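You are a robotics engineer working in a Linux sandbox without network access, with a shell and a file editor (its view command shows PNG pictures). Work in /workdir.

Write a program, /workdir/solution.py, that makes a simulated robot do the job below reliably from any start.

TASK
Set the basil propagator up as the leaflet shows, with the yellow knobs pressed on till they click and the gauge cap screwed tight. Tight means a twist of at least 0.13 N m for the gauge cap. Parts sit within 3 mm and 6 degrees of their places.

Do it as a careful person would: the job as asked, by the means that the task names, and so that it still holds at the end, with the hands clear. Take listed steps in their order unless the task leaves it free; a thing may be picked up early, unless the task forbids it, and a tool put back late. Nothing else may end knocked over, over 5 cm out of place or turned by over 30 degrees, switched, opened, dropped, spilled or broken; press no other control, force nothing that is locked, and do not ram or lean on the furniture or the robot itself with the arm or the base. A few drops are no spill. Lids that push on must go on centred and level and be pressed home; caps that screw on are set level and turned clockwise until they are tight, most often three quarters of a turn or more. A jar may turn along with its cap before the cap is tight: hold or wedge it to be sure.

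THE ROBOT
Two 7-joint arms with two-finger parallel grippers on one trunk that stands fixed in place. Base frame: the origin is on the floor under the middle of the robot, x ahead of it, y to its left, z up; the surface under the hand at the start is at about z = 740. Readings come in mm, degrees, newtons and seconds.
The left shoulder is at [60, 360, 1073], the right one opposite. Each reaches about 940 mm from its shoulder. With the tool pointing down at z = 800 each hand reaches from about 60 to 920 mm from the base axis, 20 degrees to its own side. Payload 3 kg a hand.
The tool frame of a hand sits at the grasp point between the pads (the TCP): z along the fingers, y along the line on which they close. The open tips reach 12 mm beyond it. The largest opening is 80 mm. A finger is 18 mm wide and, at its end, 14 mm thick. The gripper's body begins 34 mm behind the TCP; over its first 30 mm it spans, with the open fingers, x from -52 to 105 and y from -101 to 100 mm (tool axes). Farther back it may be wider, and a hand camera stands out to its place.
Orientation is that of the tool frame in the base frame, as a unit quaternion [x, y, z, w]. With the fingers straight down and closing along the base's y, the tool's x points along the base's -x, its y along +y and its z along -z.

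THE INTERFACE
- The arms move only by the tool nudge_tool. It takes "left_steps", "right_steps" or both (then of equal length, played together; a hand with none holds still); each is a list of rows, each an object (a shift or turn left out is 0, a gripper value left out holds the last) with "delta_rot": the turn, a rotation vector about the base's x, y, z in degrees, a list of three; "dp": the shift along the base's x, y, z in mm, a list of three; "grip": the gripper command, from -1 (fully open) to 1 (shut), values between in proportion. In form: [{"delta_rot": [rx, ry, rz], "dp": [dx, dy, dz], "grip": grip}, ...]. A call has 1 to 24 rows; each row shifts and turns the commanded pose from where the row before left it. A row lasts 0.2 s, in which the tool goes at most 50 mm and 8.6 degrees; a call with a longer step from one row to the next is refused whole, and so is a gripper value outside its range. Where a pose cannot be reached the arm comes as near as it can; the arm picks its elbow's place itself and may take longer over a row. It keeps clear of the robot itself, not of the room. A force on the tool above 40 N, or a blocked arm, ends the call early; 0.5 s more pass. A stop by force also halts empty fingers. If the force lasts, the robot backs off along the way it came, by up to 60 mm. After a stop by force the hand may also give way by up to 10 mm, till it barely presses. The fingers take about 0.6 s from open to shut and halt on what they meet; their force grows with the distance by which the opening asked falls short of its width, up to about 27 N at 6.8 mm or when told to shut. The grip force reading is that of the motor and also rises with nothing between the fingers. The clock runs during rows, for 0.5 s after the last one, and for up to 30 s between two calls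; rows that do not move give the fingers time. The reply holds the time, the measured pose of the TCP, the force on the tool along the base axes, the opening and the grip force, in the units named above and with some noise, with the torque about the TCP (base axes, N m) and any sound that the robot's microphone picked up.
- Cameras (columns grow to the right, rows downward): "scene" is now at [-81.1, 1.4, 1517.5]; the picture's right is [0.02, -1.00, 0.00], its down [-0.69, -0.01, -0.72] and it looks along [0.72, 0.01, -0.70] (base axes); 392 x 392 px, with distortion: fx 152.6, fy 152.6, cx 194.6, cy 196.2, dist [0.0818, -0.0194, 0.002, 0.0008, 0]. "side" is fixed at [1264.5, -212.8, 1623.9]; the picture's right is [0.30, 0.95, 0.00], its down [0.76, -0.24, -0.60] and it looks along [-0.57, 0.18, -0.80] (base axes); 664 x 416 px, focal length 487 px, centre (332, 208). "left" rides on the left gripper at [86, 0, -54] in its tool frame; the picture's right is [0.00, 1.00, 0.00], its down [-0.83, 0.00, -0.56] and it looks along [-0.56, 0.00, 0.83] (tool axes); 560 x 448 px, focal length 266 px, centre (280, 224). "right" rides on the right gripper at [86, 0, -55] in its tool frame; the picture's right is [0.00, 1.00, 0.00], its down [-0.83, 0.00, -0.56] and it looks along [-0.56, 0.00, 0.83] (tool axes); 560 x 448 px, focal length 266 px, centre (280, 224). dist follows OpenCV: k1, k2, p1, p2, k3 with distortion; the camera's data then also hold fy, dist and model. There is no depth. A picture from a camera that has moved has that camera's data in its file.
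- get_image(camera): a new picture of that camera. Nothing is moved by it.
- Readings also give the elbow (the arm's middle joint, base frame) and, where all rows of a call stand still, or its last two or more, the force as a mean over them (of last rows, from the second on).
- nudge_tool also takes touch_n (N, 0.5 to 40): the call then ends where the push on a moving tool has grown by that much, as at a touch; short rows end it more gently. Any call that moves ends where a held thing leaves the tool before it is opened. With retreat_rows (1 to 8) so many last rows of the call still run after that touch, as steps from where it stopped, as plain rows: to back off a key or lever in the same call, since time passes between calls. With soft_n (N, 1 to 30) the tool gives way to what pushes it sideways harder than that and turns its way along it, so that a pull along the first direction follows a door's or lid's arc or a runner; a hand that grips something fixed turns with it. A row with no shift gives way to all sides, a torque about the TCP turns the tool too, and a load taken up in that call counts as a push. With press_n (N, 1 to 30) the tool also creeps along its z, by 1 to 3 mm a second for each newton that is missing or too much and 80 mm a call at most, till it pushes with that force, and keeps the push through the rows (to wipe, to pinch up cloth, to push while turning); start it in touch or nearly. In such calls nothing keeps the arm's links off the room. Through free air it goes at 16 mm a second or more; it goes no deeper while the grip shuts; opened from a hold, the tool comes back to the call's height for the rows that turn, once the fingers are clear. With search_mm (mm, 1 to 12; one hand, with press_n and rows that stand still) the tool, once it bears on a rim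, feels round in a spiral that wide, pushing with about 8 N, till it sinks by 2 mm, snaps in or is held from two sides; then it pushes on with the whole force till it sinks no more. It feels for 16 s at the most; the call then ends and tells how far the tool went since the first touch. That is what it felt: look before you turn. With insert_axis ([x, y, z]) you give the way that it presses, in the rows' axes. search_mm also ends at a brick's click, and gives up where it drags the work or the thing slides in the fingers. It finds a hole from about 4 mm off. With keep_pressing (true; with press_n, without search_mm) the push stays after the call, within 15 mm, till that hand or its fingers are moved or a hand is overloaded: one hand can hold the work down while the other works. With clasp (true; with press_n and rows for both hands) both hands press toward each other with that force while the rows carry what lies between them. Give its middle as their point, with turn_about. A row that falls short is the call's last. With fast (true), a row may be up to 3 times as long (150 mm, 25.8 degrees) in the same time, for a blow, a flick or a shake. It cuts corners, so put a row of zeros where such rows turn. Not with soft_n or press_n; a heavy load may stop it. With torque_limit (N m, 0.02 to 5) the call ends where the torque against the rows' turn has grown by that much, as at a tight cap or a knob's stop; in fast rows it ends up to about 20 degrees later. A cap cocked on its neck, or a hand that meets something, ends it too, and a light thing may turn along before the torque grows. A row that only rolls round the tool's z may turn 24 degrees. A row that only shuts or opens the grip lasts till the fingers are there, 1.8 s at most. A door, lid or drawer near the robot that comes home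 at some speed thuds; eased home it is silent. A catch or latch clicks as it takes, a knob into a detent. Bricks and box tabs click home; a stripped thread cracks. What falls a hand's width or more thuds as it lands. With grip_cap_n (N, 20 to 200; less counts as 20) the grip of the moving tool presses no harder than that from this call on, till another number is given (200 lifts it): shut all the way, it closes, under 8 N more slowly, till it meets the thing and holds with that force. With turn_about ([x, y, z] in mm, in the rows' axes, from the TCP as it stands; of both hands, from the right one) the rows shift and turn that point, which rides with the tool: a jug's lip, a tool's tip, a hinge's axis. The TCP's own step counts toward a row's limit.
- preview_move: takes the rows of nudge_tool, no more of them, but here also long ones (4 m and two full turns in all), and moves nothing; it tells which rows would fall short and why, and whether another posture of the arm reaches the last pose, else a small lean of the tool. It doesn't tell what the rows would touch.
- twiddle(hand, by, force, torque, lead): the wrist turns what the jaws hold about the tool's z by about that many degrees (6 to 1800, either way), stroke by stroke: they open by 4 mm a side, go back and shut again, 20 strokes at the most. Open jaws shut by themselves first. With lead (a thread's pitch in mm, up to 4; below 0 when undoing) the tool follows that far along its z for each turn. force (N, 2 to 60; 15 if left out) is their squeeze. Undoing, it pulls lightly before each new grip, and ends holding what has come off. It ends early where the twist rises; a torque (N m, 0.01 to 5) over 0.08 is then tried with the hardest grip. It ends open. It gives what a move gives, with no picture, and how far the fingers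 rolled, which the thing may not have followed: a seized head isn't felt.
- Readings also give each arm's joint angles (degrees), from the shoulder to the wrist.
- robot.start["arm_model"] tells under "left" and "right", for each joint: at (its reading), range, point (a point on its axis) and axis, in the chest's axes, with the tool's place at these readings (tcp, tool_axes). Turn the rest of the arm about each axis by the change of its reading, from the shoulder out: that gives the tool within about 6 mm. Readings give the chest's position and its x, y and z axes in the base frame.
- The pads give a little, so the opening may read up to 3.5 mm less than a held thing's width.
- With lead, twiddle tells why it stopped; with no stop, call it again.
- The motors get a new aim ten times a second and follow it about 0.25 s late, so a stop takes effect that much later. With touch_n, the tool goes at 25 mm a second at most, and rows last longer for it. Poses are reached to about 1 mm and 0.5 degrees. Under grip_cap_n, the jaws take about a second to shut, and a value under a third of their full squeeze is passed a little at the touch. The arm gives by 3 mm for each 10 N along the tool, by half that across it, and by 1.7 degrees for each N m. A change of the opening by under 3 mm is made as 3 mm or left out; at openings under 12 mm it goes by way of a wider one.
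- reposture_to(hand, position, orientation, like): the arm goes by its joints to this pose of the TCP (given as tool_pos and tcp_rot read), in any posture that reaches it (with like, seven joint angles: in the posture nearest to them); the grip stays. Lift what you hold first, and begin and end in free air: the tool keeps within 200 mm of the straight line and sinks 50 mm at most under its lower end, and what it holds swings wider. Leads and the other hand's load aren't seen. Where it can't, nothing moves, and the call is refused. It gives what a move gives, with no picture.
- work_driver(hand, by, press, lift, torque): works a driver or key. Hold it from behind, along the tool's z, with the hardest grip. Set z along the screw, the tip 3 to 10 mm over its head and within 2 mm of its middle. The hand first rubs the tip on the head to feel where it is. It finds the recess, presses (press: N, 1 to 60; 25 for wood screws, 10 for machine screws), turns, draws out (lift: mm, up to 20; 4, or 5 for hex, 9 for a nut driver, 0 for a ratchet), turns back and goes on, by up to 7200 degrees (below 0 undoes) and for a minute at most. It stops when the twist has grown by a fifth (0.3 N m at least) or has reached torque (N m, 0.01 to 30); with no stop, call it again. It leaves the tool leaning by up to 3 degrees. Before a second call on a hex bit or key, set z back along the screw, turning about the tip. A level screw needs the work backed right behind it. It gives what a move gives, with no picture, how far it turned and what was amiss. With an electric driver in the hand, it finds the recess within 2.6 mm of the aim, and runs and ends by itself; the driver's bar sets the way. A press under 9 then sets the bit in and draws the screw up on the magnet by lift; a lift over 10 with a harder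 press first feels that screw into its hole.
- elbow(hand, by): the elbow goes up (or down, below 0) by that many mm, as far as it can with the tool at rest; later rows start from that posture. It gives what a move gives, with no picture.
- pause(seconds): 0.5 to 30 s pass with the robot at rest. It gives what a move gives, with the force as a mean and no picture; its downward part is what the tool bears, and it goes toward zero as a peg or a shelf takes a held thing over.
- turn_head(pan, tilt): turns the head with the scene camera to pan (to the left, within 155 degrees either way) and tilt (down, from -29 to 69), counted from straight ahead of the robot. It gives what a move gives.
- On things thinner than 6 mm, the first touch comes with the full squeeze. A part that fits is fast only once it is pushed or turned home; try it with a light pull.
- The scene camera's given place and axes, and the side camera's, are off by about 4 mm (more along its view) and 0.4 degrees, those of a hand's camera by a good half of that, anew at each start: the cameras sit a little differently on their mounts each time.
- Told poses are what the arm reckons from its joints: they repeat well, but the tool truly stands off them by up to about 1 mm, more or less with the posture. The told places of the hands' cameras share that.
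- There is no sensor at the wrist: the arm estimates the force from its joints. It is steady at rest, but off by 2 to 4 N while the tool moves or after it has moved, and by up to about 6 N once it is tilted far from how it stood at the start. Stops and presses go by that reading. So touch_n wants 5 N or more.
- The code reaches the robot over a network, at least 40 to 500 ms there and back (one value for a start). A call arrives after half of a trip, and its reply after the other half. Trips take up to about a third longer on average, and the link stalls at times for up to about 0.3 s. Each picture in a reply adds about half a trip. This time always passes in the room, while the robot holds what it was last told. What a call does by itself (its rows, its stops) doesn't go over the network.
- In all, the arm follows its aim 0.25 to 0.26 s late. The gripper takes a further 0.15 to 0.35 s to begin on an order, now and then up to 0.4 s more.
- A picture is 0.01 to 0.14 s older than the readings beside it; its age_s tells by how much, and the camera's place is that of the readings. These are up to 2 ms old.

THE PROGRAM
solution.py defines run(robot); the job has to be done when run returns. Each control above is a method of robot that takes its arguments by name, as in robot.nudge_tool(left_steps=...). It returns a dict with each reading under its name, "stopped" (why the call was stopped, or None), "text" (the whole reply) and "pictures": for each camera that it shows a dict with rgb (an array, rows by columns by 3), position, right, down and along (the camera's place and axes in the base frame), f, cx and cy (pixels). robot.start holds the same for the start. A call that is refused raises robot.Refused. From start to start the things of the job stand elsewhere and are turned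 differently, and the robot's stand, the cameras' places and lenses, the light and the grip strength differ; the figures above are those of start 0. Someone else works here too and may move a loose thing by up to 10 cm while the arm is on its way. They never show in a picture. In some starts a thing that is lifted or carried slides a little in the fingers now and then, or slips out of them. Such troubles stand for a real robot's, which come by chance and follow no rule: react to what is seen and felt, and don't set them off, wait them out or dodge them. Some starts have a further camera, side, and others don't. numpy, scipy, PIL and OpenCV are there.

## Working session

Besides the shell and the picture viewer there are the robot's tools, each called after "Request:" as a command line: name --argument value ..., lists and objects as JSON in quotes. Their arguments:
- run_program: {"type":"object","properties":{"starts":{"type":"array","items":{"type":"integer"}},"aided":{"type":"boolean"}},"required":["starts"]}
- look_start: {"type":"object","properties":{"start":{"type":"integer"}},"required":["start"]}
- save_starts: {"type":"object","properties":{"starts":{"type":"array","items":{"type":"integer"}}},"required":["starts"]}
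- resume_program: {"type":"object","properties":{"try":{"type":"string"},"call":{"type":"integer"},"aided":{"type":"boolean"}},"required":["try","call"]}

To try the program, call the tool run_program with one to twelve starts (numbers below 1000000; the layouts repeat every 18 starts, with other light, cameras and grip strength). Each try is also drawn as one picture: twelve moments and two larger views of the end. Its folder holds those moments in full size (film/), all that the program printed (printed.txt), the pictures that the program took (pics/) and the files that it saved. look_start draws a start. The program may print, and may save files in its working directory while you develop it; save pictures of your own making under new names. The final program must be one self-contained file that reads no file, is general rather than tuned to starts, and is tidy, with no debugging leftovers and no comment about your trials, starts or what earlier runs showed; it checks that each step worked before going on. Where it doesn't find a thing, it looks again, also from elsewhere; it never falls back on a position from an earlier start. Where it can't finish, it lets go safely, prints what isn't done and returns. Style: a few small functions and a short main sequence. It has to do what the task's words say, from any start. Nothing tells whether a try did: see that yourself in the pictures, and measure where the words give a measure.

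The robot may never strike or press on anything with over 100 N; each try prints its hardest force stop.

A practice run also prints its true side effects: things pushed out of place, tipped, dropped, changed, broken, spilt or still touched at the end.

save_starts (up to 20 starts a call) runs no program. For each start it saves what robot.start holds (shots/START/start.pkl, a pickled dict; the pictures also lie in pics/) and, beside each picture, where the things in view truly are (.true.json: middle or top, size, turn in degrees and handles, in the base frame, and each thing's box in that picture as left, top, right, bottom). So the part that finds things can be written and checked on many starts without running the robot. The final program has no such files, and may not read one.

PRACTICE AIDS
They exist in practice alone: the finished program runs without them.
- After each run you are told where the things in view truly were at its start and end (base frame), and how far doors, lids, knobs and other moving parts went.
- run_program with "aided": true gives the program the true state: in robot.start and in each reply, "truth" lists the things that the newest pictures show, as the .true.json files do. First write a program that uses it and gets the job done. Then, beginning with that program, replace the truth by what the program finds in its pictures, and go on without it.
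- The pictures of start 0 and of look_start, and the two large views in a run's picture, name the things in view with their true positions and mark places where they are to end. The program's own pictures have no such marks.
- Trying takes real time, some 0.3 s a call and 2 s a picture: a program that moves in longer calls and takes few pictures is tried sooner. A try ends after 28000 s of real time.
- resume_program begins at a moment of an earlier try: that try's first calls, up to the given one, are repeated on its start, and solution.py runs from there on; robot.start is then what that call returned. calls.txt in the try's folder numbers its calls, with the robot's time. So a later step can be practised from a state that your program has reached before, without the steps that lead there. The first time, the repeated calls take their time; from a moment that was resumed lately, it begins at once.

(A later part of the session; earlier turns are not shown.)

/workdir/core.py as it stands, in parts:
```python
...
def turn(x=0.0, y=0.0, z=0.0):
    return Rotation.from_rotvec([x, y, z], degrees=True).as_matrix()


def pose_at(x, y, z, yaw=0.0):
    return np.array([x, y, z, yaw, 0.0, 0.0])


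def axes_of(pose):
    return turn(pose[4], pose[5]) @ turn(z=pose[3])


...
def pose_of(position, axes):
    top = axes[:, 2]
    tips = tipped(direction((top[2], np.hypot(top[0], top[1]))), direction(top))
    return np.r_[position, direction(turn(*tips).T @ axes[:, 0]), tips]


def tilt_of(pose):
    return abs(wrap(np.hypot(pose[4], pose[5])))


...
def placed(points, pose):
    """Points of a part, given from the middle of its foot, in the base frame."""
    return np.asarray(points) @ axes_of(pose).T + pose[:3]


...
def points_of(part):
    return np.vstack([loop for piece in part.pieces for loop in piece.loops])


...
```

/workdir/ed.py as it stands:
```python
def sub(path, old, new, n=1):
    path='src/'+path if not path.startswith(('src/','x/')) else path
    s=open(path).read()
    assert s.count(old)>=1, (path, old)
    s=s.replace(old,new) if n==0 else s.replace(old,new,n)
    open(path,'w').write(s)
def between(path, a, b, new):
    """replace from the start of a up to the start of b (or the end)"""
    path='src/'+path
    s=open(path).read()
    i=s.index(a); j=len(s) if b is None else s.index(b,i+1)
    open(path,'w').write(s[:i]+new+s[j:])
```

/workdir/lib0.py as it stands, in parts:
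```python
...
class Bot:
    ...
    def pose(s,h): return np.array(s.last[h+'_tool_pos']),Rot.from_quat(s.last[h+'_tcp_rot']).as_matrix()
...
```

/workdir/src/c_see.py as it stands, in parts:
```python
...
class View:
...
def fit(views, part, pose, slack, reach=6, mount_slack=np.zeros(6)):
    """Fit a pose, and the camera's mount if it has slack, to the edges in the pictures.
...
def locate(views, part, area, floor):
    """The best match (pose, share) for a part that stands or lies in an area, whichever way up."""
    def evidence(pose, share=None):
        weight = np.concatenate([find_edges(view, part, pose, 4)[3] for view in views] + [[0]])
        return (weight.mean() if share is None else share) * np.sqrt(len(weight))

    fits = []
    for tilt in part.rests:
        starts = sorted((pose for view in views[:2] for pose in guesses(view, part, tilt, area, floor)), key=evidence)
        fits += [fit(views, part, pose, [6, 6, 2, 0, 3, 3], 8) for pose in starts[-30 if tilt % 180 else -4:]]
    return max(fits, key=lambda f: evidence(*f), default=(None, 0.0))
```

```bash
cd /workdir; cat src/e_job.py
```

```text
# ---------------------------------------------------------------- keeping track of the parts

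LOOKOUTS = {'left': [(480, 230, 1040), (660, 300, 980)], 'right': [(480, -250, 1040), (560, -380, 1000)]}
STOCK_AREA = {'left': (540, 960, 80, 480), 'right': (520, 940, -600, -100)}
ROUND_THE_DECK = [(-130, 130), (-160, 0), (40, 60), (-130, -130)]
TABLE_AREA = (520, 950, -560, 500)
STOCK = {'left': (KNOB, FLOAT, CAP), 'right': (POT, SEEDLING, DOME)}
SEATS = {KNOB: [(*s, 5) for s in STUDS], FLOAT: [(0, 0, -56)], CAP: [(0, 0, 22)], POT: [(*h, -28) for h in POT_HOLES],
         SEEDLING: [(*h, -23) for h in POT_HOLES], DOME: [(*h, 6) for h in POT_HOLES]}
ENTRY = {KNOB: 11, FLOAT: 85, CAP: 19, POT: 33, SEEDLING: 40, DOME: 43}     # height over the seat where it may first touch


class Job:
    """The hands, the loose things, the deck on its tank and the parts fitted to it."""

    def __init__(self, robot):
        self.left, self.right = Hand(robot, 'left'), Hand(robot, 'right')
        self.loose, self.fixed, self.fitted = [], [], []
        self.spots = {'left': [], 'right': []}
        self.tray = self.deck = None

    def seat(self, offset):
        return pose_at(*placed(offset, self.deck))

    def on_deck(self):
        return [Thing(part, self.seat(offset)) for part, offset in self.fitted]

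    def missing(self, part):
        return [offset for offset in SEATS[part] if (part, offset) not in self.fitted]

    def wanting(self, part):
        return len(self.missing(part)) - sum(thing.part is part for thing in self.loose)

    def floor(self, point):
        return DECK_TOP if all(np.abs((point[:3] - self.deck[:3]) @ axes_of(self.deck))[:2] < (115, 80)) else TRAY

    def obstacles(self, *but):
        assembly = [] if self.deck is None else [Thing(TANK, self.deck - pose_at(0, 0, 60)), Thing(DECK, self.deck)]
        return [t for t in self.loose + self.fixed + [Thing(TRAY_RIM, self.tray)] + assembly + self.on_deck() if t not in but]


def survey(hand):
    return [hand.look_from(point, 0, 10) for point in LOOKOUTS[hand.side]]


def take_stock(job, hand, views):
    """Find the parts on this hand's side that are still to be fitted."""
    parts, views = STOCK[hand.side], [view.without(job.on_deck()) for view in views]
    job.loose = [t for t in job.loose if t.part not in parts]
    found = [(match, Thing(part, pose)) for part in parts if job.missing(part)
             for pose, match in detect(views, part, TRAY, STOCK_AREA[hand.side], len(job.missing(part)))]
    for match, thing in sorted(found, key=lambda f: -f[0]):
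        if job.wanting(thing.part) and match > 0.35 and all(apart(t.pose, thing.pose) > 17 for t in job.loose):
            thing.pose = fit(views, thing.part, thing.pose, [3, 3, 2, 0, 0, 0], 3)[0]
            job.loose.append(thing)
    if hand is job.left:
        job.tray = fit(views, TRAY_RIM, job.tray, [10, 10, 0, 3, 0, 0], 12)[0]
        job.spots['left'] = [placed((x, y, 0), job.tray) for x in (-100, -45, 10) for y in (-75, -25, 25, 75)]
    elif not job.spots['right']:
        job.spots['right'] = [np.r_[t.pose[:2], TRAY] for t in job.loose if t.part in parts]


def around(point, reach):
    return point[0] - reach, point[0] + reach, point[1] - reach, point[1] + reach


def examine(job, hand, part, spot):
    """Look at a spot from several sides; a part that is there, whichever way up, is noted. Returns whether it is."""
    floor, views = job.floor(spot), []
    for yaw in hand.heading(spot) + hand.sign * np.array([20, 90, -50, -120]):
        axes = tool_axes(yaw, 10)
        point = hand.within_reach(np.r_[spot[:2], max(TRAVEL, floor + 130)] - 30 * turn(z=yaw)[:, 0], axes, 10)
        if clearance(point, axes, hand.opening, np.zeros((0, 3)), floor) > 10:
            hand.travel(point, yaw, 10.0)
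            views.append(hand.look().without(job.loose + job.on_deck()))
    pose, match = locate(views, part, around(spot, 60), floor)
    if match > 0.45:
        job.loose.append(Thing(part, pose_at(*pose[:3]) if upright(pose) else pose))
    return match > 0.45


def search(job, hand, part):
    """Look all over the table for a part that has fallen or been moved; returns whether one was found."""
    for point in LOOKOUTS[hand.side] + [job.deck[:3] + (x, y * hand.sign, 230) for x, y in ROUND_THE_DECK]:
        view = hand.look_from(point, 0, 10).without(job.loose + job.on_deck())
        for floor, area in (TRAY, TABLE_AREA), (DECK_TOP, around(job.deck, 115)):
            pose, match = locate([view], part, area, floor)
            if match > 0.55 and examine(job, hand, part, middle(part, pose)):
                return True
    return False


def recount(job, hand, misplaced):
    """Strike off the parts that are no longer where they were, then search for all that are wanting."""
    views = survey(hand)
    for thing in [t for t in job.loose if t.part in STOCK[hand.side]]:
        pose, match = fit(views, thing.part, thing.pose, SHIFT, 3)
        if match < 0.35 or apart(pose, thing.pose) > 3:
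            job.loose.remove(thing)
    job.loose += misplaced
    for part in STOCK[hand.side]:
        while job.wanting(part) > 0 and search(job, hand, part):
            pass


def circle_over(hand, pose, height, yaws):
    views = []
    for yaw in yaws:
        hand.travel(pose[:3] + height * UP, hand.sign * yaw, 0.0, height=max(TRAVEL, pose[2] + height))
        views.append(hand.look())
    return views


def calibrate(hand, deck, things=()):
    """Find how the hand's camera sits on its mount, from three sides of the deck; returns the deck's pose."""
    views = [view.without(things) for view in circle_over(hand, deck, 125, (60, -10, -80))]
    for reach in (10, 3):
        deck, _ = fit(views, DECK, deck, [8, 8, 0, 3, 0, 0], reach, mount_slack=np.array([3, 3, 3, 0.3, 0.3, 0.3]))
    if not all(shows(view, DECK, deck) for view in views):
        hand.mount[:] = 0
        raise Trouble('the deck is not where it was seen')
    return deck


def follow_deck(job, views):
    """Bring the deck's pose up to date, since the tank slides easily."""
    pose, match = fit([view.without(job.on_deck()) for view in views], DECK, job.deck, FLAT, 10)
    require(match > 0.4, 'the propagator is not where it was seen')
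    job.deck = pose


# ---------------------------------------------------------------- moving a part

def sight(hand, thing, yaw, lean):
    """Locate a part exactly, from two sides; ends right above it and returns the height of its top."""
    part, gone = thing.part, f'the {thing.part.name} is not where it was seen'
    side = min((yaw - 90, yaw + 90), key=lambda y: abs(y - hand.heading(thing.pose) + 50 * hand.sign))
    top = placed(hull_points(part), thing.pose)[:, 2].max()
    hand.travel(hand.within_reach(np.r_[middle(part, thing.pose)[:2], max(TRAVEL, top + 45)], FINGERS_DOWN, 10), side, 0.0)
    views = [hand.look()]
    pose, match = fit(views, part, thing.pose, SHIFT)
    require(match > 0.3, gone)
    hand.travel(np.r_[grasp_point(part, pose, tool_axes(yaw, lean))[:2], top + 45], yaw, lean)
    views.append(hand.look())
    thing.pose, _ = fit(views, part, pose, [3, 3, 3, 0, 0, 0])
    require(shows(views[1], part, thing.pose), gone)
    return top


def grip(hand, part, pose, width=0.0):
    """Close the fingers on a part; they must hold it and nothing else."""
    hand.open_to(width)
    log('held', hand.opening, hand.read('grip_force'))
    require(2 < hand.opening < part.width + 0.8, f'the fingers did not close on the {part.name}')
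    across = hand.axes[:, 1]
    hand.hold(part, np.r_[pose[:3] + across * ((hand.tcp - pose[:3]) @ across), pose[3:]])


def pinch(hand, part, pose):
    """Close on a soft part by about a millimetre, beyond which the jaws press hard; try the hold with a small lift."""
    point = hand.tcp
    for dent, squeeze in product((0, 0.7, 1.4, 2.1), (0.9, 1.0, 0.8, 1.1)):
        grip(hand, part, pose, part.width - dent - squeeze)
        hand.run([{}] * 5)
        log('pinch', dent, squeeze, hand.opening)
        if 0.7 < part.width - dent - hand.opening < 1.8:
            hand.go(point + 10 * UP)
            hand.check_load()
            if hand.held.pose[2] > pose[2] + 5:
                return
        hand.load = None
        hand.open_to(part.width + 9)
        hand.go(point)
    raise Trouble(f'the {part.name} does not stay in the fingers')


def pick(job, hand, thing, plan):
    """Take a part, next to the tray's rim by its top alone; returns whether the grip is a full one."""
    part, yaw, lean = thing.part, plan.pick_yaw, plan.lean
    job.loose.remove(thing)
    hand.open_to(part.width + 9)
    top, axes = sight(hand, thing, yaw, lean), tool_axes(yaw, lean)
    point, rim = grasp_point(part, thing.pose, axes), obstacle_points([Thing(TRAY_RIM, job.tray)], thing.pose)
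    cramped = thing.pose[2] > TRAY - 2 and min(clearance(point, axes, part.width + w, rim, 0) for w in (0, 9)) < 2
    tips = point[2] + 12 * axes[2, 2] - 9 * abs(axes[2, 0])
    hand.settle(np.r_[point[:2], top + 20])
    if hand.lower(point + cramped * max(0, TRAY + 9 - tips) * UP, 8) > 2:
        hand.run([{'dp': [0, 0, 0.7]}])
    log('cramped', cramped, 'short', hand.tcp[2] - point[2])
    full, pose = hand.tcp[2] - point[2] < 3.5, np.r_[thing.pose[:3], yaw, thing.pose[4:]]
    if part is SEEDLING:
        pinch(hand, part, pose)
    else:
        grip(hand, part, pose, part.width - 6 if part is POT else 0)
    return full


def carry(job, hand, point, yaw, lean):
    """Take the held part over everything on the way till the TCP is at a point."""
    width = 115 + 3 * max(abs(lean), abs(hand.lean))
    top = max(obstacle_points(job.obstacles(), spot, width)[:, 2].max(initial=TRAY) for spot in np.linspace(hand.tcp, point, 12))
    hand.travel(point, yaw, lean, height=max(point[2], top + 25 + np.linalg.norm(hand.load[1])))


def let_go(hand):
    """Open the fingers a little and lift them clear."""
    hand.load = None
    hand.open_to(hand.opening + 11)
    hand.go(np.r_[hand.tcp[:2], max(TRAVEL, hand.tcp[2] + 30)], step=20)


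def set_deck(hand, goal):
    """Carry the held deck to a pose, level it, lower it and let go."""
    goal = min(goal, goal + pose_at(0, 0, 0, 180), key=lambda pose: abs(hand.tool_for(pose)[1] - hand.heading(pose) + 20))
    point, yaw, lean = hand.tool_for(goal)
    hand.travel(point + 38 * UP, yaw, lean, height=max(880, hand.tcp[2] + 60))
    hand.check_load()
    point, yaw, lean = hand.tool_for(goal)
    hand.go(point + 25 * UP, yaw, lean)
    hand.settle(point + 19 * UP)
    log('deck short', hand.lower(point - 2 * UP) - 2)
    let_go(hand)


def put_down(job, hand, away=None):
    """Set the held part down where its tray has most room, if asked away from a point, and see how it comes to rest."""
    part, things, options = hand.held.part, job.obstacles(), []
    if part is DECK:
        return set_deck(hand, pose_at(*placed((-58, 0, 0), job.tray), job.tray[3] + 90))
    for spot in job.spots[hand.side]:
        near = obstacle_points([t for t in things if t.part is not TRAY_RIM], spot)
        room = np.linalg.norm(near[:, :2] - spot[:2], axis=1).min(initial=130)
        bonus = room - apart(spot, hand.shoulder) / 4 + (0 if away is None else min(apart(spot, away), 160))
        if room > 35:
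            options += [(merit + bonus / 20, *way, spot) for merit, *way in puttings(hand, spot, things)]
    options.sort(key=lambda option: -option[0])
    best = next((option for option in options[:30] if hand.reaches(*option[1:4])), None)
    require(best, f'there is no room to put the {part.name} down')
    merit, point, yaw, lean, spot = best
    log('PUT', round(merit, 1), point, yaw, lean, spot)
    carry(job, hand, point + 25 * UP, yaw, lean)
    log('held at', hand.held.pose, tilt_of(hand.held.pose), 'short', hand.lower(point - 0.5 * UP))
    let_go(hand)
    return examine(job, hand, part, spot)


def free_hand(job, hand):
    with suppress(Trouble):
        if hand.load:
            put_down(job, hand)
    let_go(hand)


def attempt(step, job, hand, *args):
    """Try a step; where it fails, put down what the hand holds, lift the hand clear and return None."""
    try:
        return step(job, hand, *args)
    except Trouble as trouble:
        print(f'Trouble: {trouble}.')
        log('TROUBLE', trouble, hand.reading['clock'])
        free_hand(job, hand)
        return None


def plan_pick(job, hand, thing, target, ignored=()):
    things = job.obstacles(thing, *ignored)
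    if upright(thing.pose):
        return plan_transfer(hand, thing.part, thing.pose, target, things)
    return plan_rescue(hand, thing.part, thing.pose, things)


def in_the_way(job, hand, thing, seat, plan):
    """The loose parts that keep the hand from taking a part well."""
    others = [t for t in job.loose if t is not thing and not (t.part is thing.part and upright(t.pose) and upright(thing.pose))]
    free = plan_pick(job, hand, thing, seat, others) if plan.gap < 4 or plan.lean > 18 and upright(thing.pose) else plan
    axes = tool_axes(free.pick_yaw, free.lean)
    point = grasp_point(thing.part, thing.pose, axes)
    return [t for t in others if free.merit > plan.merit + 2
            and clearance(point, axes, thing.part.width + 9, obstacle_points([t], point), 0) < 7]


def fetch(job, hand, part, seat):
    """Take the handiest loose part of a kind; returns the heading with which to fit it.

    Parts in the way are put aside; one that has fallen or gives a shallow grip is put down and taken anew."""
    for _ in range(10):
        plans = {t: plan_pick(job, hand, t, seat) for t in job.loose if t.part is part}
        require(plans, f'no {part.name} is to be found')
        wanted = max(plans, key=lambda t: (job.floor(t.pose), plans[t]))
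        plans = {t: plan_pick(job, hand, t, t.pose) for t in in_the_way(job, hand, wanted, seat, plans[wanted])} or {wanted: plans[wanted]}
        thing = max(plans, key=plans.get)
        plan = plans[thing]
        log('FETCH', thing.part.name, np.array([plan.lean, plan.pick_yaw, plan.place_yaw, plan.gap]), thing.pose)
        require(plan.gap > -3, f'the {thing.part.name} cannot be reached')
        if pick(job, hand, thing, plan) and thing is wanted and upright(thing.pose):
            return plan.place_yaw
        put_down(job, hand, None if thing is wanted else wanted.pose)
    raise Trouble(f'the {part.name} gives no good grip')


# ---------------------------------------------------------------- fitting a part to the deck

def line_up(job, hand, offset):
    """Look at the held part and its seat from two heights; returns where its foot is to go."""
    part, views = hand.held.part, []
    for height in (50, 15):
        hand.go(job.seat(offset)[:3] + (ENTRY[part] + height) * UP - hand.axes @ hand.load[1], step=20)
        views.append(hand.check_load().without([hand.held]))
    follow_deck(job, views)
    seat = job.seat(offset)
    if part is KNOB:
        seat, _ = fit(views, STUD, seat, [1, 1, 0, 0, 0, 0], 4)
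    elif part in (SEEDLING, DOME):
        pot, _ = fit(views, POT_RIM, job.seat((*offset[:2], -28)), [1, 1, 1, 0, 0, 0], 4)
        seat[:2] = (seat[:2] + pot[:2]) / 2
    return seat[:3]


def insert(job, hand, offset):
    """Lower the held part to its seat; where it stands up on an edge, try again a little to the side."""
    part = hand.held.part
    for aside in (0, 0, 1.5, -1.5, 3, -3):
        goal = line_up(job, hand, offset) - hand.axes @ hand.load[1] + aside * turn(z=hand.yaw)[:, 0]
        hand.settle(goal + (ENTRY[part] + 3) * UP)
        short = hand.lower(goal - 2 * UP * (part in (KNOB, CAP)))
        log('short', hand.tcp - goal)
        if short < (7 if part in (KNOB, CAP) else 4):
            return
    raise Trouble(f'the {part.name} does not go into its place')


def bring(job, hand, part, offset):
    yaw = fetch(job, hand, part, job.seat(offset))
    above = job.seat(offset)[:3] + (ENTRY[part] + 50) * UP
    carry(job, hand, above - tool_axes(yaw, hand.lean) @ hand.load[1], yaw, hand.lean)
    insert(job, hand, offset)
    if part is KNOB:
        for force in (15, 22, 30):
            if not hand.heard('snap', 'click'):
                hand.press(force, [{}] * 8)
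        hand.press(4, [{}] * 6)
    let_go(hand)


def at_deck(step, job, hand, *args):
    """Do a step at the propagator; where it fails, look for the propagator from farther off and do it again."""
    try:
        return step(job, hand, *args)
    except Trouble as trouble:
        print(f'Trouble: {trouble}.')
        log('TROUBLE', trouble, hand.reading['clock'])
    let_go(hand)
    x, y, _, yaw = job.deck[:4]
    pose = detect([hand.look_from((x - 130, y, 1060))], DECK, RIM, around(job.deck, 130))[0][0]
    job.deck = pose_at(*pose[:3], yaw + wrap(pose[3] - yaw, 180))
    return step(job, hand, *args)


def view_seat(job, hand, part, offset):
    hand.travel(np.r_[job.seat(offset)[:2], TRAVEL])
    view = hand.look()
    follow_deck(job, [view.without([Thing(part, job.seat(offset))])])
    return view


def seated(job, hand, part, offset):
    """The pose of the part that stands at or next to a seat, if there is one."""
    view = at_deck(view_seat, job, hand, part, offset)
    seat = job.seat(offset)
    if part is SEEDLING:
        leaves = view.project(placed(np.vstack([ring(r, z) for r in (5, 10) for z in (62, 67)]), seat))
        return seat if np.mean(sample(view.shade('green') / view.level, leaves) > 0.2) > 0.3 else None
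    pose, match = fit([view], {POT: POT_RIM, FLOAT: FLOAT_HEAD}.get(part, part), seat, SHIFT, 8)
    return pose if match > (0.7 if part is POT else 0.45) else None


def press_home(job, hand, offset):
    """Push on the top of a knob that has not clicked yet."""
    for _ in range(3):
        if not hand.heard('snap', 'click'):
            log('push on top')
            hand.open_to(0)
            follow_deck(job, [hand.look()])
            top = job.seat(offset)[:3] + 15 * UP - hand.axes @ [9 * np.sign(hand.lean), 0, 12]
            hand.settle(top + 12 * UP)
            hand.move(top - 16 * UP, step=2, touch_n=36)
            let_go(hand)
    require(hand.heard('snap', 'click'), 'a knob does not click')


def grip_cap(job, hand, depth):
    """Put the open, upright hand round the cap that stands on the neck."""
    hand.open_to(CAP.width + 12)
    hand.go(np.r_[job.deck[:2], hand.tcp[2]], hand.heading(job.deck) + 30, 0.0)
    follow_deck(job, [hand.look().without([Thing(CAP, job.seat(SEATS[CAP][0]))])])
    hand.settle(grasp_point(CAP, job.seat(SEATS[CAP][0]), FINGERS_DOWN) - depth * UP)


def screw_tight(job, hand, offset):
    """Run the cap down its thread, then tighten it while pressing on it, so that the tank cannot turn along."""
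    grip_cap(job, hand, 0)
    hand.note(hand.robot.twiddle(hand=hand.side, by=1080, force=15, torque=0.08, lead=3))
    log(hand.reading['text'].split('tilt')[-1][15:].replace('\n', '|'))
    stops = []
    while stops[-2:] != [True, True]:
        require(len(stops) < 12, 'the gauge cap does not get tight')
        grip_cap(job, hand, 6)
        hand.open_to(0)
        hand.press(14, [{}] * 5, keep_pressing=True)
        stops.append('torque' in (hand.press(14, [{'delta_rot': [0, 0, -1.5]}] * 24, torque_limit=0.35) or ''))
        log('twist', stops[-1], hand.bearing()[0] - hand.yaw)
    let_go(hand)
    pose, match = fit([hand.look()], CAP, job.seat(offset) - pose_at(0, 0, 4), [0.5, 0.5, 4, 0, 0, 0])
    require(match > 0.45 and pose[2] < job.seat(offset)[2] - 2, 'the gauge cap has not gone down its thread')


def install(job, hand, part, offset):
    """Bring a part to its seat, till it is seen to stand there, and fasten it."""
    log('INSTALL', part.name, offset)
    hand.sounds = ''
    for _ in range(6):
        attempt(bring, job, hand, part, offset)
        pose = seated(job, hand, part, offset)
        if pose is not None and apart(pose, job.seat(offset)) < (2.6 if part in (POT, DOME) else 5):
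            break
        log('NOT SEATED', pose)
        recount(job, hand, [] if pose is None else [Thing(part, pose)])
    else:
        raise Trouble(f'the {part.name} could not be brought to its place')
    if part in (KNOB, CAP):
        at_deck(press_home if part is KNOB else screw_tight, job, hand, offset)
    job.fitted.append((part, offset))
```

```bash
cd /workdir; cat src/f_steps.py src/z_dev.py x/e9.py; cat lg2.sh lg.sh t_ex.py dv.py zoom.py st.py ed.py; ls runs; du -sh runs; df -h /workdir
```

```text
# ---------------------------------------------------------------- the steps

def slide_tank(job, hand, tank, goal):
    """Take the tank by a long wall and slide it over the table to a pose."""
    options = []
    for side, end, flip in product((90, -90), (90, -90), (90, -90)):
        normal, middle = tank[3] + side, hand.heading(tank)
        swing, yaw = wrap(goal[3] + end - normal), middle + 45 + wrap(normal + flip - middle - 45)
        wall = tank[:3] + turn(z=normal) @ TANK_WALL
        twist = max(abs(y - middle - 20) for y in (yaw, yaw + swing))
        stretch = max(0, 15 - hand.spare_reach(wall + 60 * UP, tool_axes(yaw, 0)))
        options.append((twist + abs(swing) + 20 * stretch, normal, swing, yaw))
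    _, normal, swing, yaw = min(options)
    wall = tank[:3] + turn(z=normal) @ TANK_WALL
    hand.open_to(36)
    hand.travel(wall + 60 * UP, yaw, 0.0)
    pose, match = fit([hand.look()], TANK, tank, FLAT, 10)
    require(match > 0.3 and apart(pose, tank) < 10, 'the tank is not where it was seen')
    require(not hand.move(wall, step=15, touch_n=10), 'the fingers do not get round the wall of the tank')
    hand.open_to(0)
    require(1 < hand.opening < 6, 'the fingers did not close on the wall of the tank')
    shares = np.linspace(0, 1, int(max(abs(swing) / 3, apart(tank, goal) / 8)) + 3)[1:]
    hand.run(hand.rows([(tank[:3] + s * (goal - tank)[:3] + turn(z=normal + s * swing) @ TANK_WALL + 0.5 * UP,
                         tool_axes(yaw + s * swing, 0)) for s in shares]))
    hand.yaw = hand.bearing()[0]
    hand.open_to(20)
    let_go(hand)


def place_tank(job, hand):
    """Bring the tank between the trays, where both arms reach all over it; returns its pose."""
    for _ in range(5):
        views = survey(hand)
        take_stock(job, hand, views)
        tank, match = detect([views[0], hand.look_from((540, -80, 1020), 0, 5)], TANK, TABLE, (520, 940, -240, 160))[0]
        near = min([job.tray[0] - 82] + [t.pose[0] + 28 for t in job.loose if t.part is POT])
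        goal = pose_at(max(near, job.tray[0] - 135), job.tray[1] - 288, TABLE, 90)
        if match > 0.4 and apart(tank, goal) < 12 and abs(wrap(tank[3] - goal[3], 180)) < 6:
            hand.retire()
            return tank
        if match > 0.4:
            attempt(slide_tank, job, hand, tank, goal)
    raise Trouble('the tank could not be brought to its place')


def find_deck(views):
    """The deck's pose; it may lie on its tray, on the tank or aslant on either."""
    area = (540, 900, -160, 440)
    best = fit(views, DECK, detect(views[:1], DECK, TRAY, area)[0][0], FREE)
    if best[1] < 0.55:
        starts = [pose + [0, 0, 0, 0, *tips] for z in (755, 780, 805) for pose in candidates(views[:1], DECK, z, area, 2)
                  for tips in product((-15, 0, 15), repeat=2)]
        rough = sorted((fit(views, DECK, pose, [20, 20, 20, 10, 10, 10], 20) for pose in starts), key=lambda f: -f[1])
        best = max((fit(views, DECK, pose, [9, 9, 9, 5, 5, 5], 12) for pose, _ in rough[:6]), key=lambda f: f[1])
    require(best[1] > 0.3, 'the deck is not to be found')
    return best[0]


def take_deck(job, hand, deck):
    """Grip the deck by its neck, with the tool in line with the neck."""
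    yaw = lean = 0.0
    if tilt_of(deck) > 3:
        away = np.degrees(np.arctan2(deck[4], -deck[5]))
        yaw = wrap(away + 40, 180) - 40
        lean = tilt_of(deck) * np.cos(np.radians(yaw - away))
    neck = -tool_axes(yaw, lean)[:, 2]
    hand.open_to(50)
    hand.travel(deck[:3] + 90 * neck, yaw, lean, height=max(TRAVEL, deck[2] + 130))
    deck, match = fit([hand.look()], DECK, deck, FREE, 10)
    require(match > 0.5, 'the deck is not where it was seen')
    point = placed((0, 0, DECK.grasp + 12), deck)
    hand.settle(point + 25 * neck)
    hand.lower(point, 10)
    grip(hand, DECK, deck)
    hand.check_load()


def fit_deck(job, hand, deck):
    """Set the deck on the studs of the tank; one that does not lie flat is first put back on its tray."""
    if tilt_of(deck) > 2 or deck[2] > TRAY + 9:
        take_deck(job, hand, deck)
        return put_down(job, hand)
    if not hand.mount.any():
        deck = calibrate(hand, pose_at(*deck[:2], TRAY, deck[3]))
    hand.retire()
    tank = place_tank(job, job.right)
    tank, match = fit(circle_over(hand, tank, 190, (30, -70)), TANK, tank, [6, 6, 0, 3, 0, 0], 10)
    require(match > 0.3, 'the tank is not where it was seen')
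    take_deck(job, hand, deck)
    seat = pose_at(*tank[:2], RIM, tank[3])
    set_deck(hand, seat)
    deck, match = fit([hand.look()], DECK, seat, FREE)
    require(match > 0.5 and abs(deck[2] - RIM) < 2.5 and tilt_of(deck) < 1 and apart(deck, seat) < 5, 'the deck is not down on its studs')
    job.deck = pose_at(*deck[:2], RIM, deck[3])


def mount_deck(job):
    hand = job.left
    for _ in range(7):
        views = survey(hand)
        deck = find_deck(views)
        if job.tray is None:
            yaw = wrap(deck[3] + 90, 180)
            job.tray = pose_at(*(deck[:3] + turn(z=yaw) @ (58, 0, 0))[:2], TRAY, yaw)
            take_stock(job, hand, views)
            job.fixed = [Thing(HOLDER, t.pose) for t in job.loose if t.part is FLOAT]
        attempt(fit_deck, job, hand, deck)
        if job.deck is not None:
            return
    raise Trouble('the deck could not be set on the tank')


def fit_parts(job, hand):
    """Fit this hand's parts, kind after kind, the farthest seat first."""
    job.deck = at_deck(lambda *_: calibrate(hand, job.deck, job.on_deck()), job, hand)
    take_stock(job, hand, survey(hand))
    for part in STOCK[hand.side]:
        for offset in sorted(SEATS[part], key=lambda o: -apart(job.seat(o), hand.shoulder)):
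            install(job, hand, part, offset)
    hand.retire()


def give_up(job, trouble):
    """Let go safely and tell what is left to do."""
    for hand in (job.left, job.right):
        with suppress(Trouble):
            free_hand(job, hand)
            hand.retire()
    left = ['the deck'] * (job.deck is None) + [f'{len(job.missing(part))} x {part.name}' for part in SEATS if job.missing(part)]
    print(f'Stopped: {trouble}. Not fitted: {", ".join(left)}.')


def run(robot):
    job = Job(robot)
    try:
        mount_deck(job)
        fit_parts(job, job.left)
        fit_parts(job, job.right)
        print('The propagator is set up.')
    except (Trouble, robot.Refused) as trouble:
        give_up(job, trouble)
# ---------------------------------------------------------------- dev only
import pickle as _pk, time as _time
np.set_printoptions(precision=1, suppress=True, linewidth=200)
_LOG = open('log.txt', 'w', buffering=1)
_N = [0, 0]
def log(*a):
    print(*a, file=_LOG)
_look = Hand.look
def _look2(self):
    v = _look(self)
    _N[0] += 1
    v.n = _N[0]
    v.drawn = []
    pic = {k: x for k, x in v.picture.items()}
    ok, pic['rgb'] = cv2.imencode('.png', pic['rgb'])
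    _pk.dump(dict(pic=pic, tcp=self.tcp, axes=self.axes, opening=self.opening, mount=self.mount.copy(), side=self.side), open(f'v{v.n:03d}.pkl', 'wb'))
    log(f'  look {v.n} {self.side} tcp {self.tcp} yaw {self.yaw:.0f} lean {self.lean:.0f} w {self.opening}')
    return v
Hand.look = _look2
_fit, _detect = fit, detect
_quiet = [False]
_FITS = open('fits.pkl', 'wb')
def fit(views, part, pose, slack, *a, **k):
    r = _fit(views, part, pose, slack, *a, **k)
    if not _quiet[0]:
        log(f'  fit {part.name} v{[v.n for v in views]} -> {r[0]} d {r[0]-pose} m {r[1]:.2f}', views[0].mount.round(2).tolist() if 'mount_slack' in k else '')
        _pk.dump(([v.n for v in views], part.name, pose, r[0], r[1], views[0].mount.copy()), _FITS); _FITS.flush()
    return r
def detect(views, part, *a, **k):
    _quiet[0] = True
    r = _detect(views, part, *a, **k)
    _quiet[0] = False
    log(f'  detect {part.name} v{[v.n for v in views]}', [(p[:4].round().tolist(), round(m, 2)) for p, m in r[:6]])
    return r
_locate = locate
def locate(views, part, *a, **k):
    _quiet[0] = True
    r = _locate(views, part, *a, **k)
    _quiet[0] = False
    log(f'  locate {part.name} v{[v.n for v in views]} floor {a[1]}', r[0], round(r[1], 2), '' if r[0] is None else f'tilt {tilt_of(r[0]):.0f} low {lowest(part, r[0]):.1f}')
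    if r[0] is not None:
        _pk.dump(([v.n for v in views], part.name, r[0], r[0], r[1], views[0].mount.copy()), _FITS); _FITS.flush()
    return r
class _Robot:
    def __init__(s, r):
        s._r = r; s.start = r.start; s.Refused = r.Refused; s.n = 0
    def __getattr__(s, name):
        f = getattr(s._r, name)
        def g(*a, **k):
            s.n += 1
            rep = f(*a, **k)
            if name == 'get_image':
                if 'truth' in rep:
                    _pk.dump(rep['truth'], open(f't{_N[0]+1:03d}.pkl', 'wb'))
                return rep
            if name == 'preview_move': return rep
            if name == 'pause' and k.get('seconds') == 0.6: return rep
            h = k.get('hand') or ('left' if 'left_steps' in k else 'right')
            rows = k.get(h + '_steps', [])
            o = {x: y for x, y in k.items() if not x.endswith('_steps') and x != 'hand'}
            extra = [l for l in rep['text'].split('\n') if not any(l.startswith(x) for x in ('left', 'right', 'clock', 'chest', 'head', 'stops so far'))]
            log(f"#{s.n} {rep.get('clock')} {name[:5]} {h[0]} n{len(rows)} {o or ''} {rep.get(h+'_tool_pos')} F {rep.get(h+'_force')} Tz {rep.get(h+'_torque')[2]} w {rep.get(h+'_gripper_width')}", '|'.join(extra)[:400])
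            return rep
        return g
_run = run
def run(robot):
    try:
        _run(_Robot(robot))
    except Exception:
        import traceback
        log(traceback.format_exc()); print('CRASH', traceback.format_exc().splitlines()[-1][:200])
        for c in ('scene', 'left', 'right'): robot.get_image(camera=c)

# practice harness: drops parts on purpose to exercise the recovery
DROP = {'knob': 0.6, 'float': 0.8, 'gauge cap': 0.8, 'pot': 0.4, 'seedling': 0.4, 'dome': 0.5}
_rng = np.random.default_rng()
_armed = [False]
_carry, _install, _fetch = carry, install, fetch
_ready = [False]
def fetch(*a):
    r = _fetch(*a); _ready[0] = True
    return r
def carry(job, hand, point, yaw, lean):
    ready, _ready[0] = _ready[0], False
    if ready and _armed[0]:
        _armed[0] = False
        part = hand.held.part
        up = _rng.uniform(60, 100) if part is not FLOAT else 60
        hand.go(hand.tcp + up * UP)
        share = _rng.choice([0, 0, 0.15, 0.3])
        hand.go(np.r_[(hand.tcp + share * (point - hand.tcp))[:2], hand.tcp[2]], hand.yaw, float(np.clip(hand.lean + _rng.choice([-25, -12, 15]), -40, 25)))
        log('DROP', part.name, hand.held.pose)
        hand.load = None
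        hand.open_to(hand.opening + 14)
        hand.run([{}] * 5)
        raise Trouble('dropped on purpose')
    return _carry(job, hand, point, yaw, lean)
def install(job, hand, part, offset):
    _armed[0] = _rng.random() < DROP[part.name]
    try:
        _install(job, hand, part, offset)
    except Trouble as t:
        log('GAVE UP', part.name, t); print('GAVE UP', part.name, t)
        free_hand(job, hand)
        job.fitted.append((part, offset))
        job.loose = [x for x in job.loose if x.part is not part or job.missing(part)]
#!/bin/sh
# lg2.sh run first_line count [w]: high-level log
grep -n -E '^(INSTALL|DROP|TROUBLE|FETCH|PUT|held|GAVE|NOT SEATED|cramped|pinch|in hand|  locate|preview.*(short|cannot)|Traceback|#.*(limit|blocked|heard))' runs/$1*/log.txt | awk -F: -v a=$2 '$1>=a' | head -$3 | sed -e 's/  */ /g' -e 's/\[ /[/g' -e 's/ \]/]/g' -e 's/ 0\. 0\. 0\.\]/]/' -e 's/\([0-9]\.[0-9][0-9]\)[0-9]*/\1/g' | cut -c1-${4:-150}
#!/bin/sh
# lg.sh run from to : condensed log
sed -n "/$2/,/${3:-NEVERMATCH}/p" runs/$1*/log.txt | grep -v -E '^#.*\] Tz [-0-9.]+ w [0-9.]+ $' | grep -v '^  look' | sed -e 's/stopped in row [0-9]* ([a-z]* hand): the force on the tool changed.*/TOUCH/' -e 's/np.float64(\([-0-9]*\.[0-9]\)[0-9]*)/\1/g' -e 's/  */ /g' -e 's/ 0\. 0\. 0\. *\]/]/g' -e "s/{'touch_n': 6}//" -e 's/nudge //' | cut -c1-${4:-190}
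from dv import *
import time
r=sys.argv[1]; name=sys.argv[2]; a,b=int(sys.argv[3]),int(sys.argv[4])
P=PARTS[name]
sets=[f for f in fits(r) if f[1]==name and len(f[0])>=3 and f[2] is not None and np.allclose(f[2],f[3])][a:b]
rec=[]; _fit=core.fit
def fit2(views,part,pose,*a,**k):
    x=_fit(views,part,pose,*a,**k); rec.append(x); return x
core.fit=fit2
for ns,_,_,pose,m,mount in sets:
    vs=[view(r,n) for n in ns]; rec.clear(); t=time.time()
    p,s=locate(vs,P,around(middle(P,pose),60),TRAY)
    cl={}
    for q,sh in rec:
        n=sum(len(x[1]) for v in vs for x in outline(v,P,q)); d=axes_of(q)[:,2]@axes_of(p)[:,2]
        k='same' if d>0.9 else 'flip' if d<-0.9 else 'other'
        cl[k]=max(cl.get(k,(0,0)),(round(sh*n**.5,1),round(sh,2)))
    print(ns[0],f'was {m:.2f} t{tilt_of(pose):.0f} ->',p,f'{s:.2f} t{tilt_of(p):.0f} low {lowest(P,p):.1f}',cl,f'{time.time()-t:.1f}s')
import glob,pickle,sys,os
from core import *
import core
np.set_printoptions(precision=1,suppress=True,linewidth=170)
def rundir(r): return sorted(glob.glob(f'runs/{r}*'))[0] if not os.path.isdir(str(r)) else r
def view(r,n,mount=None):
    d=pickle.load(open(f'{rundir(r)}/v{n:03d}.pkl','rb'))
    p=dict(d['pic']); p['rgb']=cv2.imdecode(p['rgb'],1)
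    v=View(p,d['tcp'],d['axes'],d['opening'],d['mount'] if mount is None else mount); v.d=d; v.n=n
    return v
def fits(r):
    f=open(f'{rundir(r)}/fits.pkl','rb'); out=[]
    while True:
        try: out.append(pickle.load(f))
        except EOFError: return out
def truth(r,n):
    return pickle.load(open(f'{rundir(r)}/t{n:03d}.pkl','rb'))
PARTS={x.name:x for k,x in list(vars(core).items())[::-1] if isinstance(x,Part)}; PARTS['pot rim']=POT_RIM
def draw(view,items,s=2,gain=0.8):
    im=cv2.resize((255*(view.picture['rgb'][:,:,::-1]/255.)**gain).astype(np.uint8),None,fx=s,fy=s,interpolation=cv2.INTER_CUBIC)
    for part,pose in items:
        P,N,E,W=find_edges(view,part,pose,2)
        for q,e,w in zip(view.project(placed(P,pose)),E,W):
            ok=w>0.5 and np.linalg.norm(q-e)<1
            cv2.circle(im,tuple(np.int32((q+.5)*s)),1,(0,255,0) if ok else (0,0,255),-1)
    im=im[::-1,::-1].copy()
    cv2.putText(im,str(getattr(view,'n','')),(5,25),0,0.8,(0,0,255),2)
    return im
def sheet(ims,cols=2,out='v/m.png'):
    ims=list(ims)
    while len(ims)%cols: ims.append(ims[0]*0)
    cv2.imwrite(out,np.vstack([np.hstack(ims[i:i+cols]) for i in range(0,len(ims),cols)]))
if __name__=='__main__':
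    r=sys.argv[1]; cols=int(sys.argv[2]); s=float(sys.argv[3]); F=fits(r); ims=[]
    for a in sys.argv[4:]:
        n=int(a.rstrip('r')); mine=[f for f in F if n in f[0]]
        last={}
        for f in mine: last[(f[1],tuple((f[3][:2]/20).round()))]=f
        v=view(r,n,mine[-1][5] if mine else None)
        ims.append(draw(v,[] if a.endswith('r') else [(PARTS[f[1]],f[3]) for f in last.values() if f[1] in PARTS],s))
    sheet(ims,cols)
from dv import *
def crop(v,items,centre,s=6,half=40):
    im=draw(v,items,s)
    c=(v.project(np.asarray(centre,float))+.5)*s
    c=np.int32([im.shape[1]-c[0],im.shape[0]-c[1]]); h=half*s
    im=np.pad(im,((h,h),(h,h),(0,0)))
    c=np.clip(c,0,[im.shape[1]-2*h,im.shape[0]-2*h])
    out=im[c[1]:c[1]+2*h,c[0]:c[0]+2*h].copy(); cv2.putText(out,str(v.n),(5,20),0,0.7,(0,0,255),2)
    return out
if __name__=='__main__':
    # zoom.py run s half cols n[r] ... : crops round the last fit that used view n
    r=sys.argv[1]; s,half,cols=map(int,sys.argv[2:5]); F=fits(r); ims=[]
    for a in sys.argv[5:]:
        n=int(a.rstrip('r')); f=[f for f in F if n in f[0] and f[1]!='deck'][-1]; P=PARTS[f[1]]
        ims.append(crop(view(r,n),[] if a.endswith('r') else [(P,f[3])],middle(P,f[3]),s,half))
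    sheet(ims,cols)
import sys,glob,re
# per run: slides, troubles, force stops
for f in sorted(sum((glob.glob(f'runs/{a}*/log.txt') for a in sys.argv[1:]),[])):
    print('==',f.split('/')[1]); cur='deck'; n=0
    for l in open(f):
        if l.startswith('INSTALL'): cur=l.split()[1]; n+=1
        if l.startswith('in hand'):
            v=[float(x) for x in re.findall(r'-?\d+\.?\d*(?:e-?\d+)?',l)]
            if max(map(abs,v[:3]))>2.6 or v[-1]<0.45: print('  ',n,cur,re.sub(' +',' ',l.strip()))
        if re.match(r'TROUBLE|NOT SEATED \[|push on top|Traceback',l): print('  ',n,cur,l.strip()[:150])
        if l.startswith('#') and re.search('passed its limit|blocked',l): print('  ',n,cur,l.strip()[:330])
def sub(path, old, new, n=1):
    path='src/'+path if not path.startswith(('src/','x/')) else path
    s=open(path).read()
    assert s.count(old)>=1, (path, old)
    s=s.replace(old,new) if n==0 else s.replace(old,new,n)
    open(path,'w').write(s)
def between(path, a, b, new):
    """replace from the start of a up to the start of b (or the end)"""
    path='src/'+path
    s=open(path).read()
    i=s.index(a); j=len(s) if b is None else s.index(b,i+1)
    open(path,'w').write(s[:i]+new+s[j:])
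002_start1
003_start0
004_start0
005_start0
006_start100
006_start101
006_start102
006_start103
006_start104
006_start105
006_start106
006_start107
006_start108
007_start109
007_start110
007_start111
007_start112
007_start113
007_start114
007_start115
007_start116
007_start117
008_start0
008_start9
009_start1
010_start1
011_start7
012_start9
013_start9
014_start9
015_start9
016_start203
016_start205
016_start210
016_start212
017_start203
017_start205
017_start210
017_start212
018_start205
018_start212
019_start216
019_start217
019_start218
019_start220
019_start222
019_start224
020_start217
020_start218
021_start216
021_start217
021_start218
022_start216
022_start221
022_start223
023_start219
023_start221
023_start223
023_start225
023_start226
023_start227
023_start228
023_start229
023_start230
023_start231
023_start232
023_start233
024_start231
025_start231
026_start231
027_start234
027_start235
4.4G	runs
Filesystem      Size  Used Avail Use% Mounted on
/dev/vda        252G  5.9G   76G   8% /
```

```bash
cd /workdir; python3 st.py 019 021 022 023 | grep -E '==|TROUBLE' | cut -c1-120 | head -70; cat x/e8.py | head -50
```

```text
== 019_start216
   3 knob TROUBLE the knob is not where it was seen 300.6
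   12 seedling TROUBLE the seedling is not in the fingers 1005.4
== 019_start217
== 019_start218
   7 pot TROUBLE the pot is not where it was seen 580.0
   12 seedling TROUBLE the seedling is not in the fingers 853.0
== 019_start220
   0 deck TROUBLE the deck is not in the fingers 121.0
   4 knob TROUBLE the knob is not where it was seen 385.1
== 019_start222
== 019_start224
== 021_start216
== 021_start217
== 021_start218
== 022_start216
== 022_start221
== 022_start223
== 023_start219
== 023_start221
   2 knob TROUBLE the knob is not where it was seen 238.9
   14 seedling TROUBLE the seedling is not in the fingers 1133.2
   14 seedling TROUBLE no seedling is to be found 1148.0
   14 seedling TROUBLE no seedling is to be found 1164.0
   14 seedling TROUBLE no seedling is to be found 1179.7
   14 seedling TROUBLE no seedling is to be found 1196.2
   14 seedling TROUBLE no seedling is to be found 1212.1
== 023_start223
   0 deck TROUBLE the tank is not where it was seen 53.9
   15 dome TROUBLE the dome is not in the fingers 1062.5
   18 dome TROUBLE no dome is to be found 1205.4
   18 dome TROUBLE no dome is to be found 1218.6
   18 dome TROUBLE no dome is to be found 1233.7
   18 dome TROUBLE no dome is to be found 1248.9
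   18 dome TROUBLE no dome is to be found 1264.1
   18 dome TROUBLE no dome is to be found 1279.2
== 023_start225
== 023_start226
   12 seedling TROUBLE the seedling is not in the fingers 850.7
   14 seedling TROUBLE no seedling is to be found 965.4
   14 seedling TROUBLE no seedling is to be found 980.3
   14 seedling TROUBLE no seedling is to be found 995.5
   14 seedling TROUBLE no seedling is to be found 1010.2
   14 seedling TROUBLE no seedling is to be found 1025.1
   14 seedling TROUBLE no seedling is to be found 1039.7
== 023_start227
== 023_start228
   2 knob TROUBLE the knob is not where it was seen 268.4
== 023_start229
== 023_start230
   6 gauge TROUBLE the gauge cap is not in the fingers 527.3
== 023_start231
   11 seedling TROUBLE the seedling is not in the fingers 926.0
   14 seedling TROUBLE no seedling is to be found 1104.9
   14 seedling TROUBLE no seedling is to be found 1121.3
   14 seedling TROUBLE no seedling is to be found 1137.6
   14 seedling TROUBLE no seedling is to be found 1153.9
   14 seedling TROUBLE no seedling is to be found 1169.8
   14 seedling TROUBLE no seedling is to be found 1185.6
== 023_start232
   9 pot TROUBLE the pot is not where it was seen 725.9
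== 023_start233
def _run(robot):
    R = robot._r
    R.nudge_tool(right_steps=[{'dp': [0, 0, -3]}] * 3)
    R.nudge_tool(right_steps=[{'grip': 1 - 43 / 40}])
    R.nudge_tool(right_steps=[{'grip': 1 - 33.2 / 40}]); R.pause(seconds=2)
    ims = []
    for i in range(11):
        rep = R.nudge_tool(right_steps=[{'dp': [0, 0, 3]}] * 5)
        pic = R.get_image(camera='right')['pictures']['right']['rgb']
        ims.append(pic[::-1, ::-1, ::-1][:300, 180:380])
        log('LIFT', rep['clock'], rep['right_tool_pos'], rep['right_gripper_width'], rep['right_grip_force'], rep['stopped'], [l for l in rep['text'].splitlines() if 'heard' in l])
    cv2.imwrite('lift.png', np.hstack(ims))
```

```bash
cd /workdir; grep -n -E '^(DROP|GAVE)' runs/027*/log.txt | sed -e 's/  */ /g' | cut -c1-130; python3 t_ex.py 027_start234 seedling 0 6
```

```text
runs/027_start234/log.txt:175:DROP knob [767.5 112.2 817. -2. 1. 11.2]
runs/027_start234/log.txt:2639:GAVE UP knob the knob could not be brought to its place
runs/027_start234/log.txt:4703:GAVE UP knob the knob could not be brought to its place
runs/027_start234/log.txt:7547:GAVE UP knob the knob could not be brought to its place
runs/027_start234/log.txt:7568:DROP float [834.9 242.5 809.1 -1.2 -0.5 -14.9]
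runs/027_start234/log.txt:7670:DROP gauge cap [845.8 250. 816.6 -8. 2.1 11.8]
runs/027_start234/log.txt:8142:DROP seedling [ 613.1 -307.6 832.1 5.4 -2.4 25.1]
runs/027_start234/log.txt:8292:DROP seedling [ 730.3 -227.7 857.1 4.3 -2.2 25.2]
runs/027_start234/log.txt:10256:GAVE UP seedling the seedling could not be brought to its place
runs/027_start234/log.txt:11758:GAVE UP seedling the seedling could not be brought to its place
runs/027_start234/log.txt:11871:DROP dome [ 734.9 -387. 807. -2.2 -0.5 -15. ]
runs/027_start234/log.txt:12427:GAVE UP dome the dome could not be brought to its place
runs/027_start235/log.txt:280:DROP knob [768.9 261.1 829.5 69.2 -23.6 8.7]
1232 was 0.18 t95 -> [807.8 137.3 752.1  -0.  -82.7 -52. ] 0.18 t98 low 728.7 {'other': (2.9, 0.16), 'same': (3.3, 0.18), 'flip': (2.7, 0.15)} 1.2s
1239 was 0.17 t100 -> [813.9 144.8 751.3   0.   10.7 -93.5] 0.17 t94 low 730.9 {'other': (2.9, 0.16), 'same': (3.2, 0.17), 'flip': (2.9, 0.16)} 1.2s
1256 was 0.53 t89 -> [ 629.8 -260.   761.9   -0.    55.    79.2] 0.61 t96 low 739.5 {'other': (4.4, 0.26), 'same': (10.8, 0.61), 'flip': (10.2, 0.57)} 1.2s
1264 was 0.25 t92 -> [ 666.6 -150.4  747.7   -0.     1.8  -88.1] 0.25 t88 low 732.4 {'other': (2.4, 0.13), 'flip': (4.7, 0.25), 'same': (4.7, 0.25)} 1.2s
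1294 was 0.53 t89 -> [ 672.2 -288.4  757.8   -0.   -47.4  -73.2] 0.91 t87 low 743.1 {'other': (4.5, 0.26), 'flip': (11.0, 0.62), 'same': (16.1, 0.91)} 1.2s
1302 was 0.27 t90 -> [ 681.4 -152.2  749.1   -0.    -2.8  -89.3] 0.28 t89 low 732.7 {'other': (2.5, 0.14), 'same': (5.2, 0.28), 'flip': (5.0, 0.27)} 1.2s
```

```bash
cd /workdir; python3 - <<'E'
from ed import *
between('c_see.py','    return max(fits, key=lambda f: evidence(*f), default',None,'''    pose, _ = max(fits, key=lambda f: evidence(*f), default=(pose_at(*area[::2], floor), 0.0))
    foot, top = pose[:3], placed((0, 0, points_of(part)[:, 2].max()), pose)
    ends = [pose] + [pose_of(top, axes_of(pose) @ turn(180))] * (45 < tilt_of(pose) < 135)
    fits += [fit(views, part, end + pose_at(*shift * (top - foot)), slack, 6) for end in ends for shift in (-0.3, -0.15, 0, 0.15, 0.3)]
    return max(fits, key=lambda f: evidence(*f))

''')
sub('c_see.py',"    fits = []\n","    fits, slack = [], [6, 6, 2, 0, 3, 3]\n")
sub('c_see.py',"pose, [6, 6, 2, 0, 3, 3], 8)","pose, slack, 8)")
E
./build.sh; python3 t_ex.py 027_start234 seedling 0 14; python3 dv.py 027_start234 2 1 1256r 1257r 1258r 1259r
```

```text
Traceback (most recent call last):
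  File "/workdir/t_ex.py", line 12, in <module>
    p,s=locate(vs,P,around(middle(P,pose),60),TRAY)
        ~~~~~~^^^^^^^^^^^^^^^^^^^^^^^^^^^^^^^^^^^^^
  File "/workdir/core.py", line 385, in locate
    ends = [pose] + [pose_of(top, axes_of(pose) @ turn(180))] * (45 < tilt_of(pose) < 135)
                    ~~~~~~~~~~~~~~~~~~~~~~~~~~~~~~~~~~~~~~~~~~^~~~~~~~~~~~~~~~~~~~~~~~~~~~
TypeError: can't multiply sequence by non-int of type 'numpy.bool'
```

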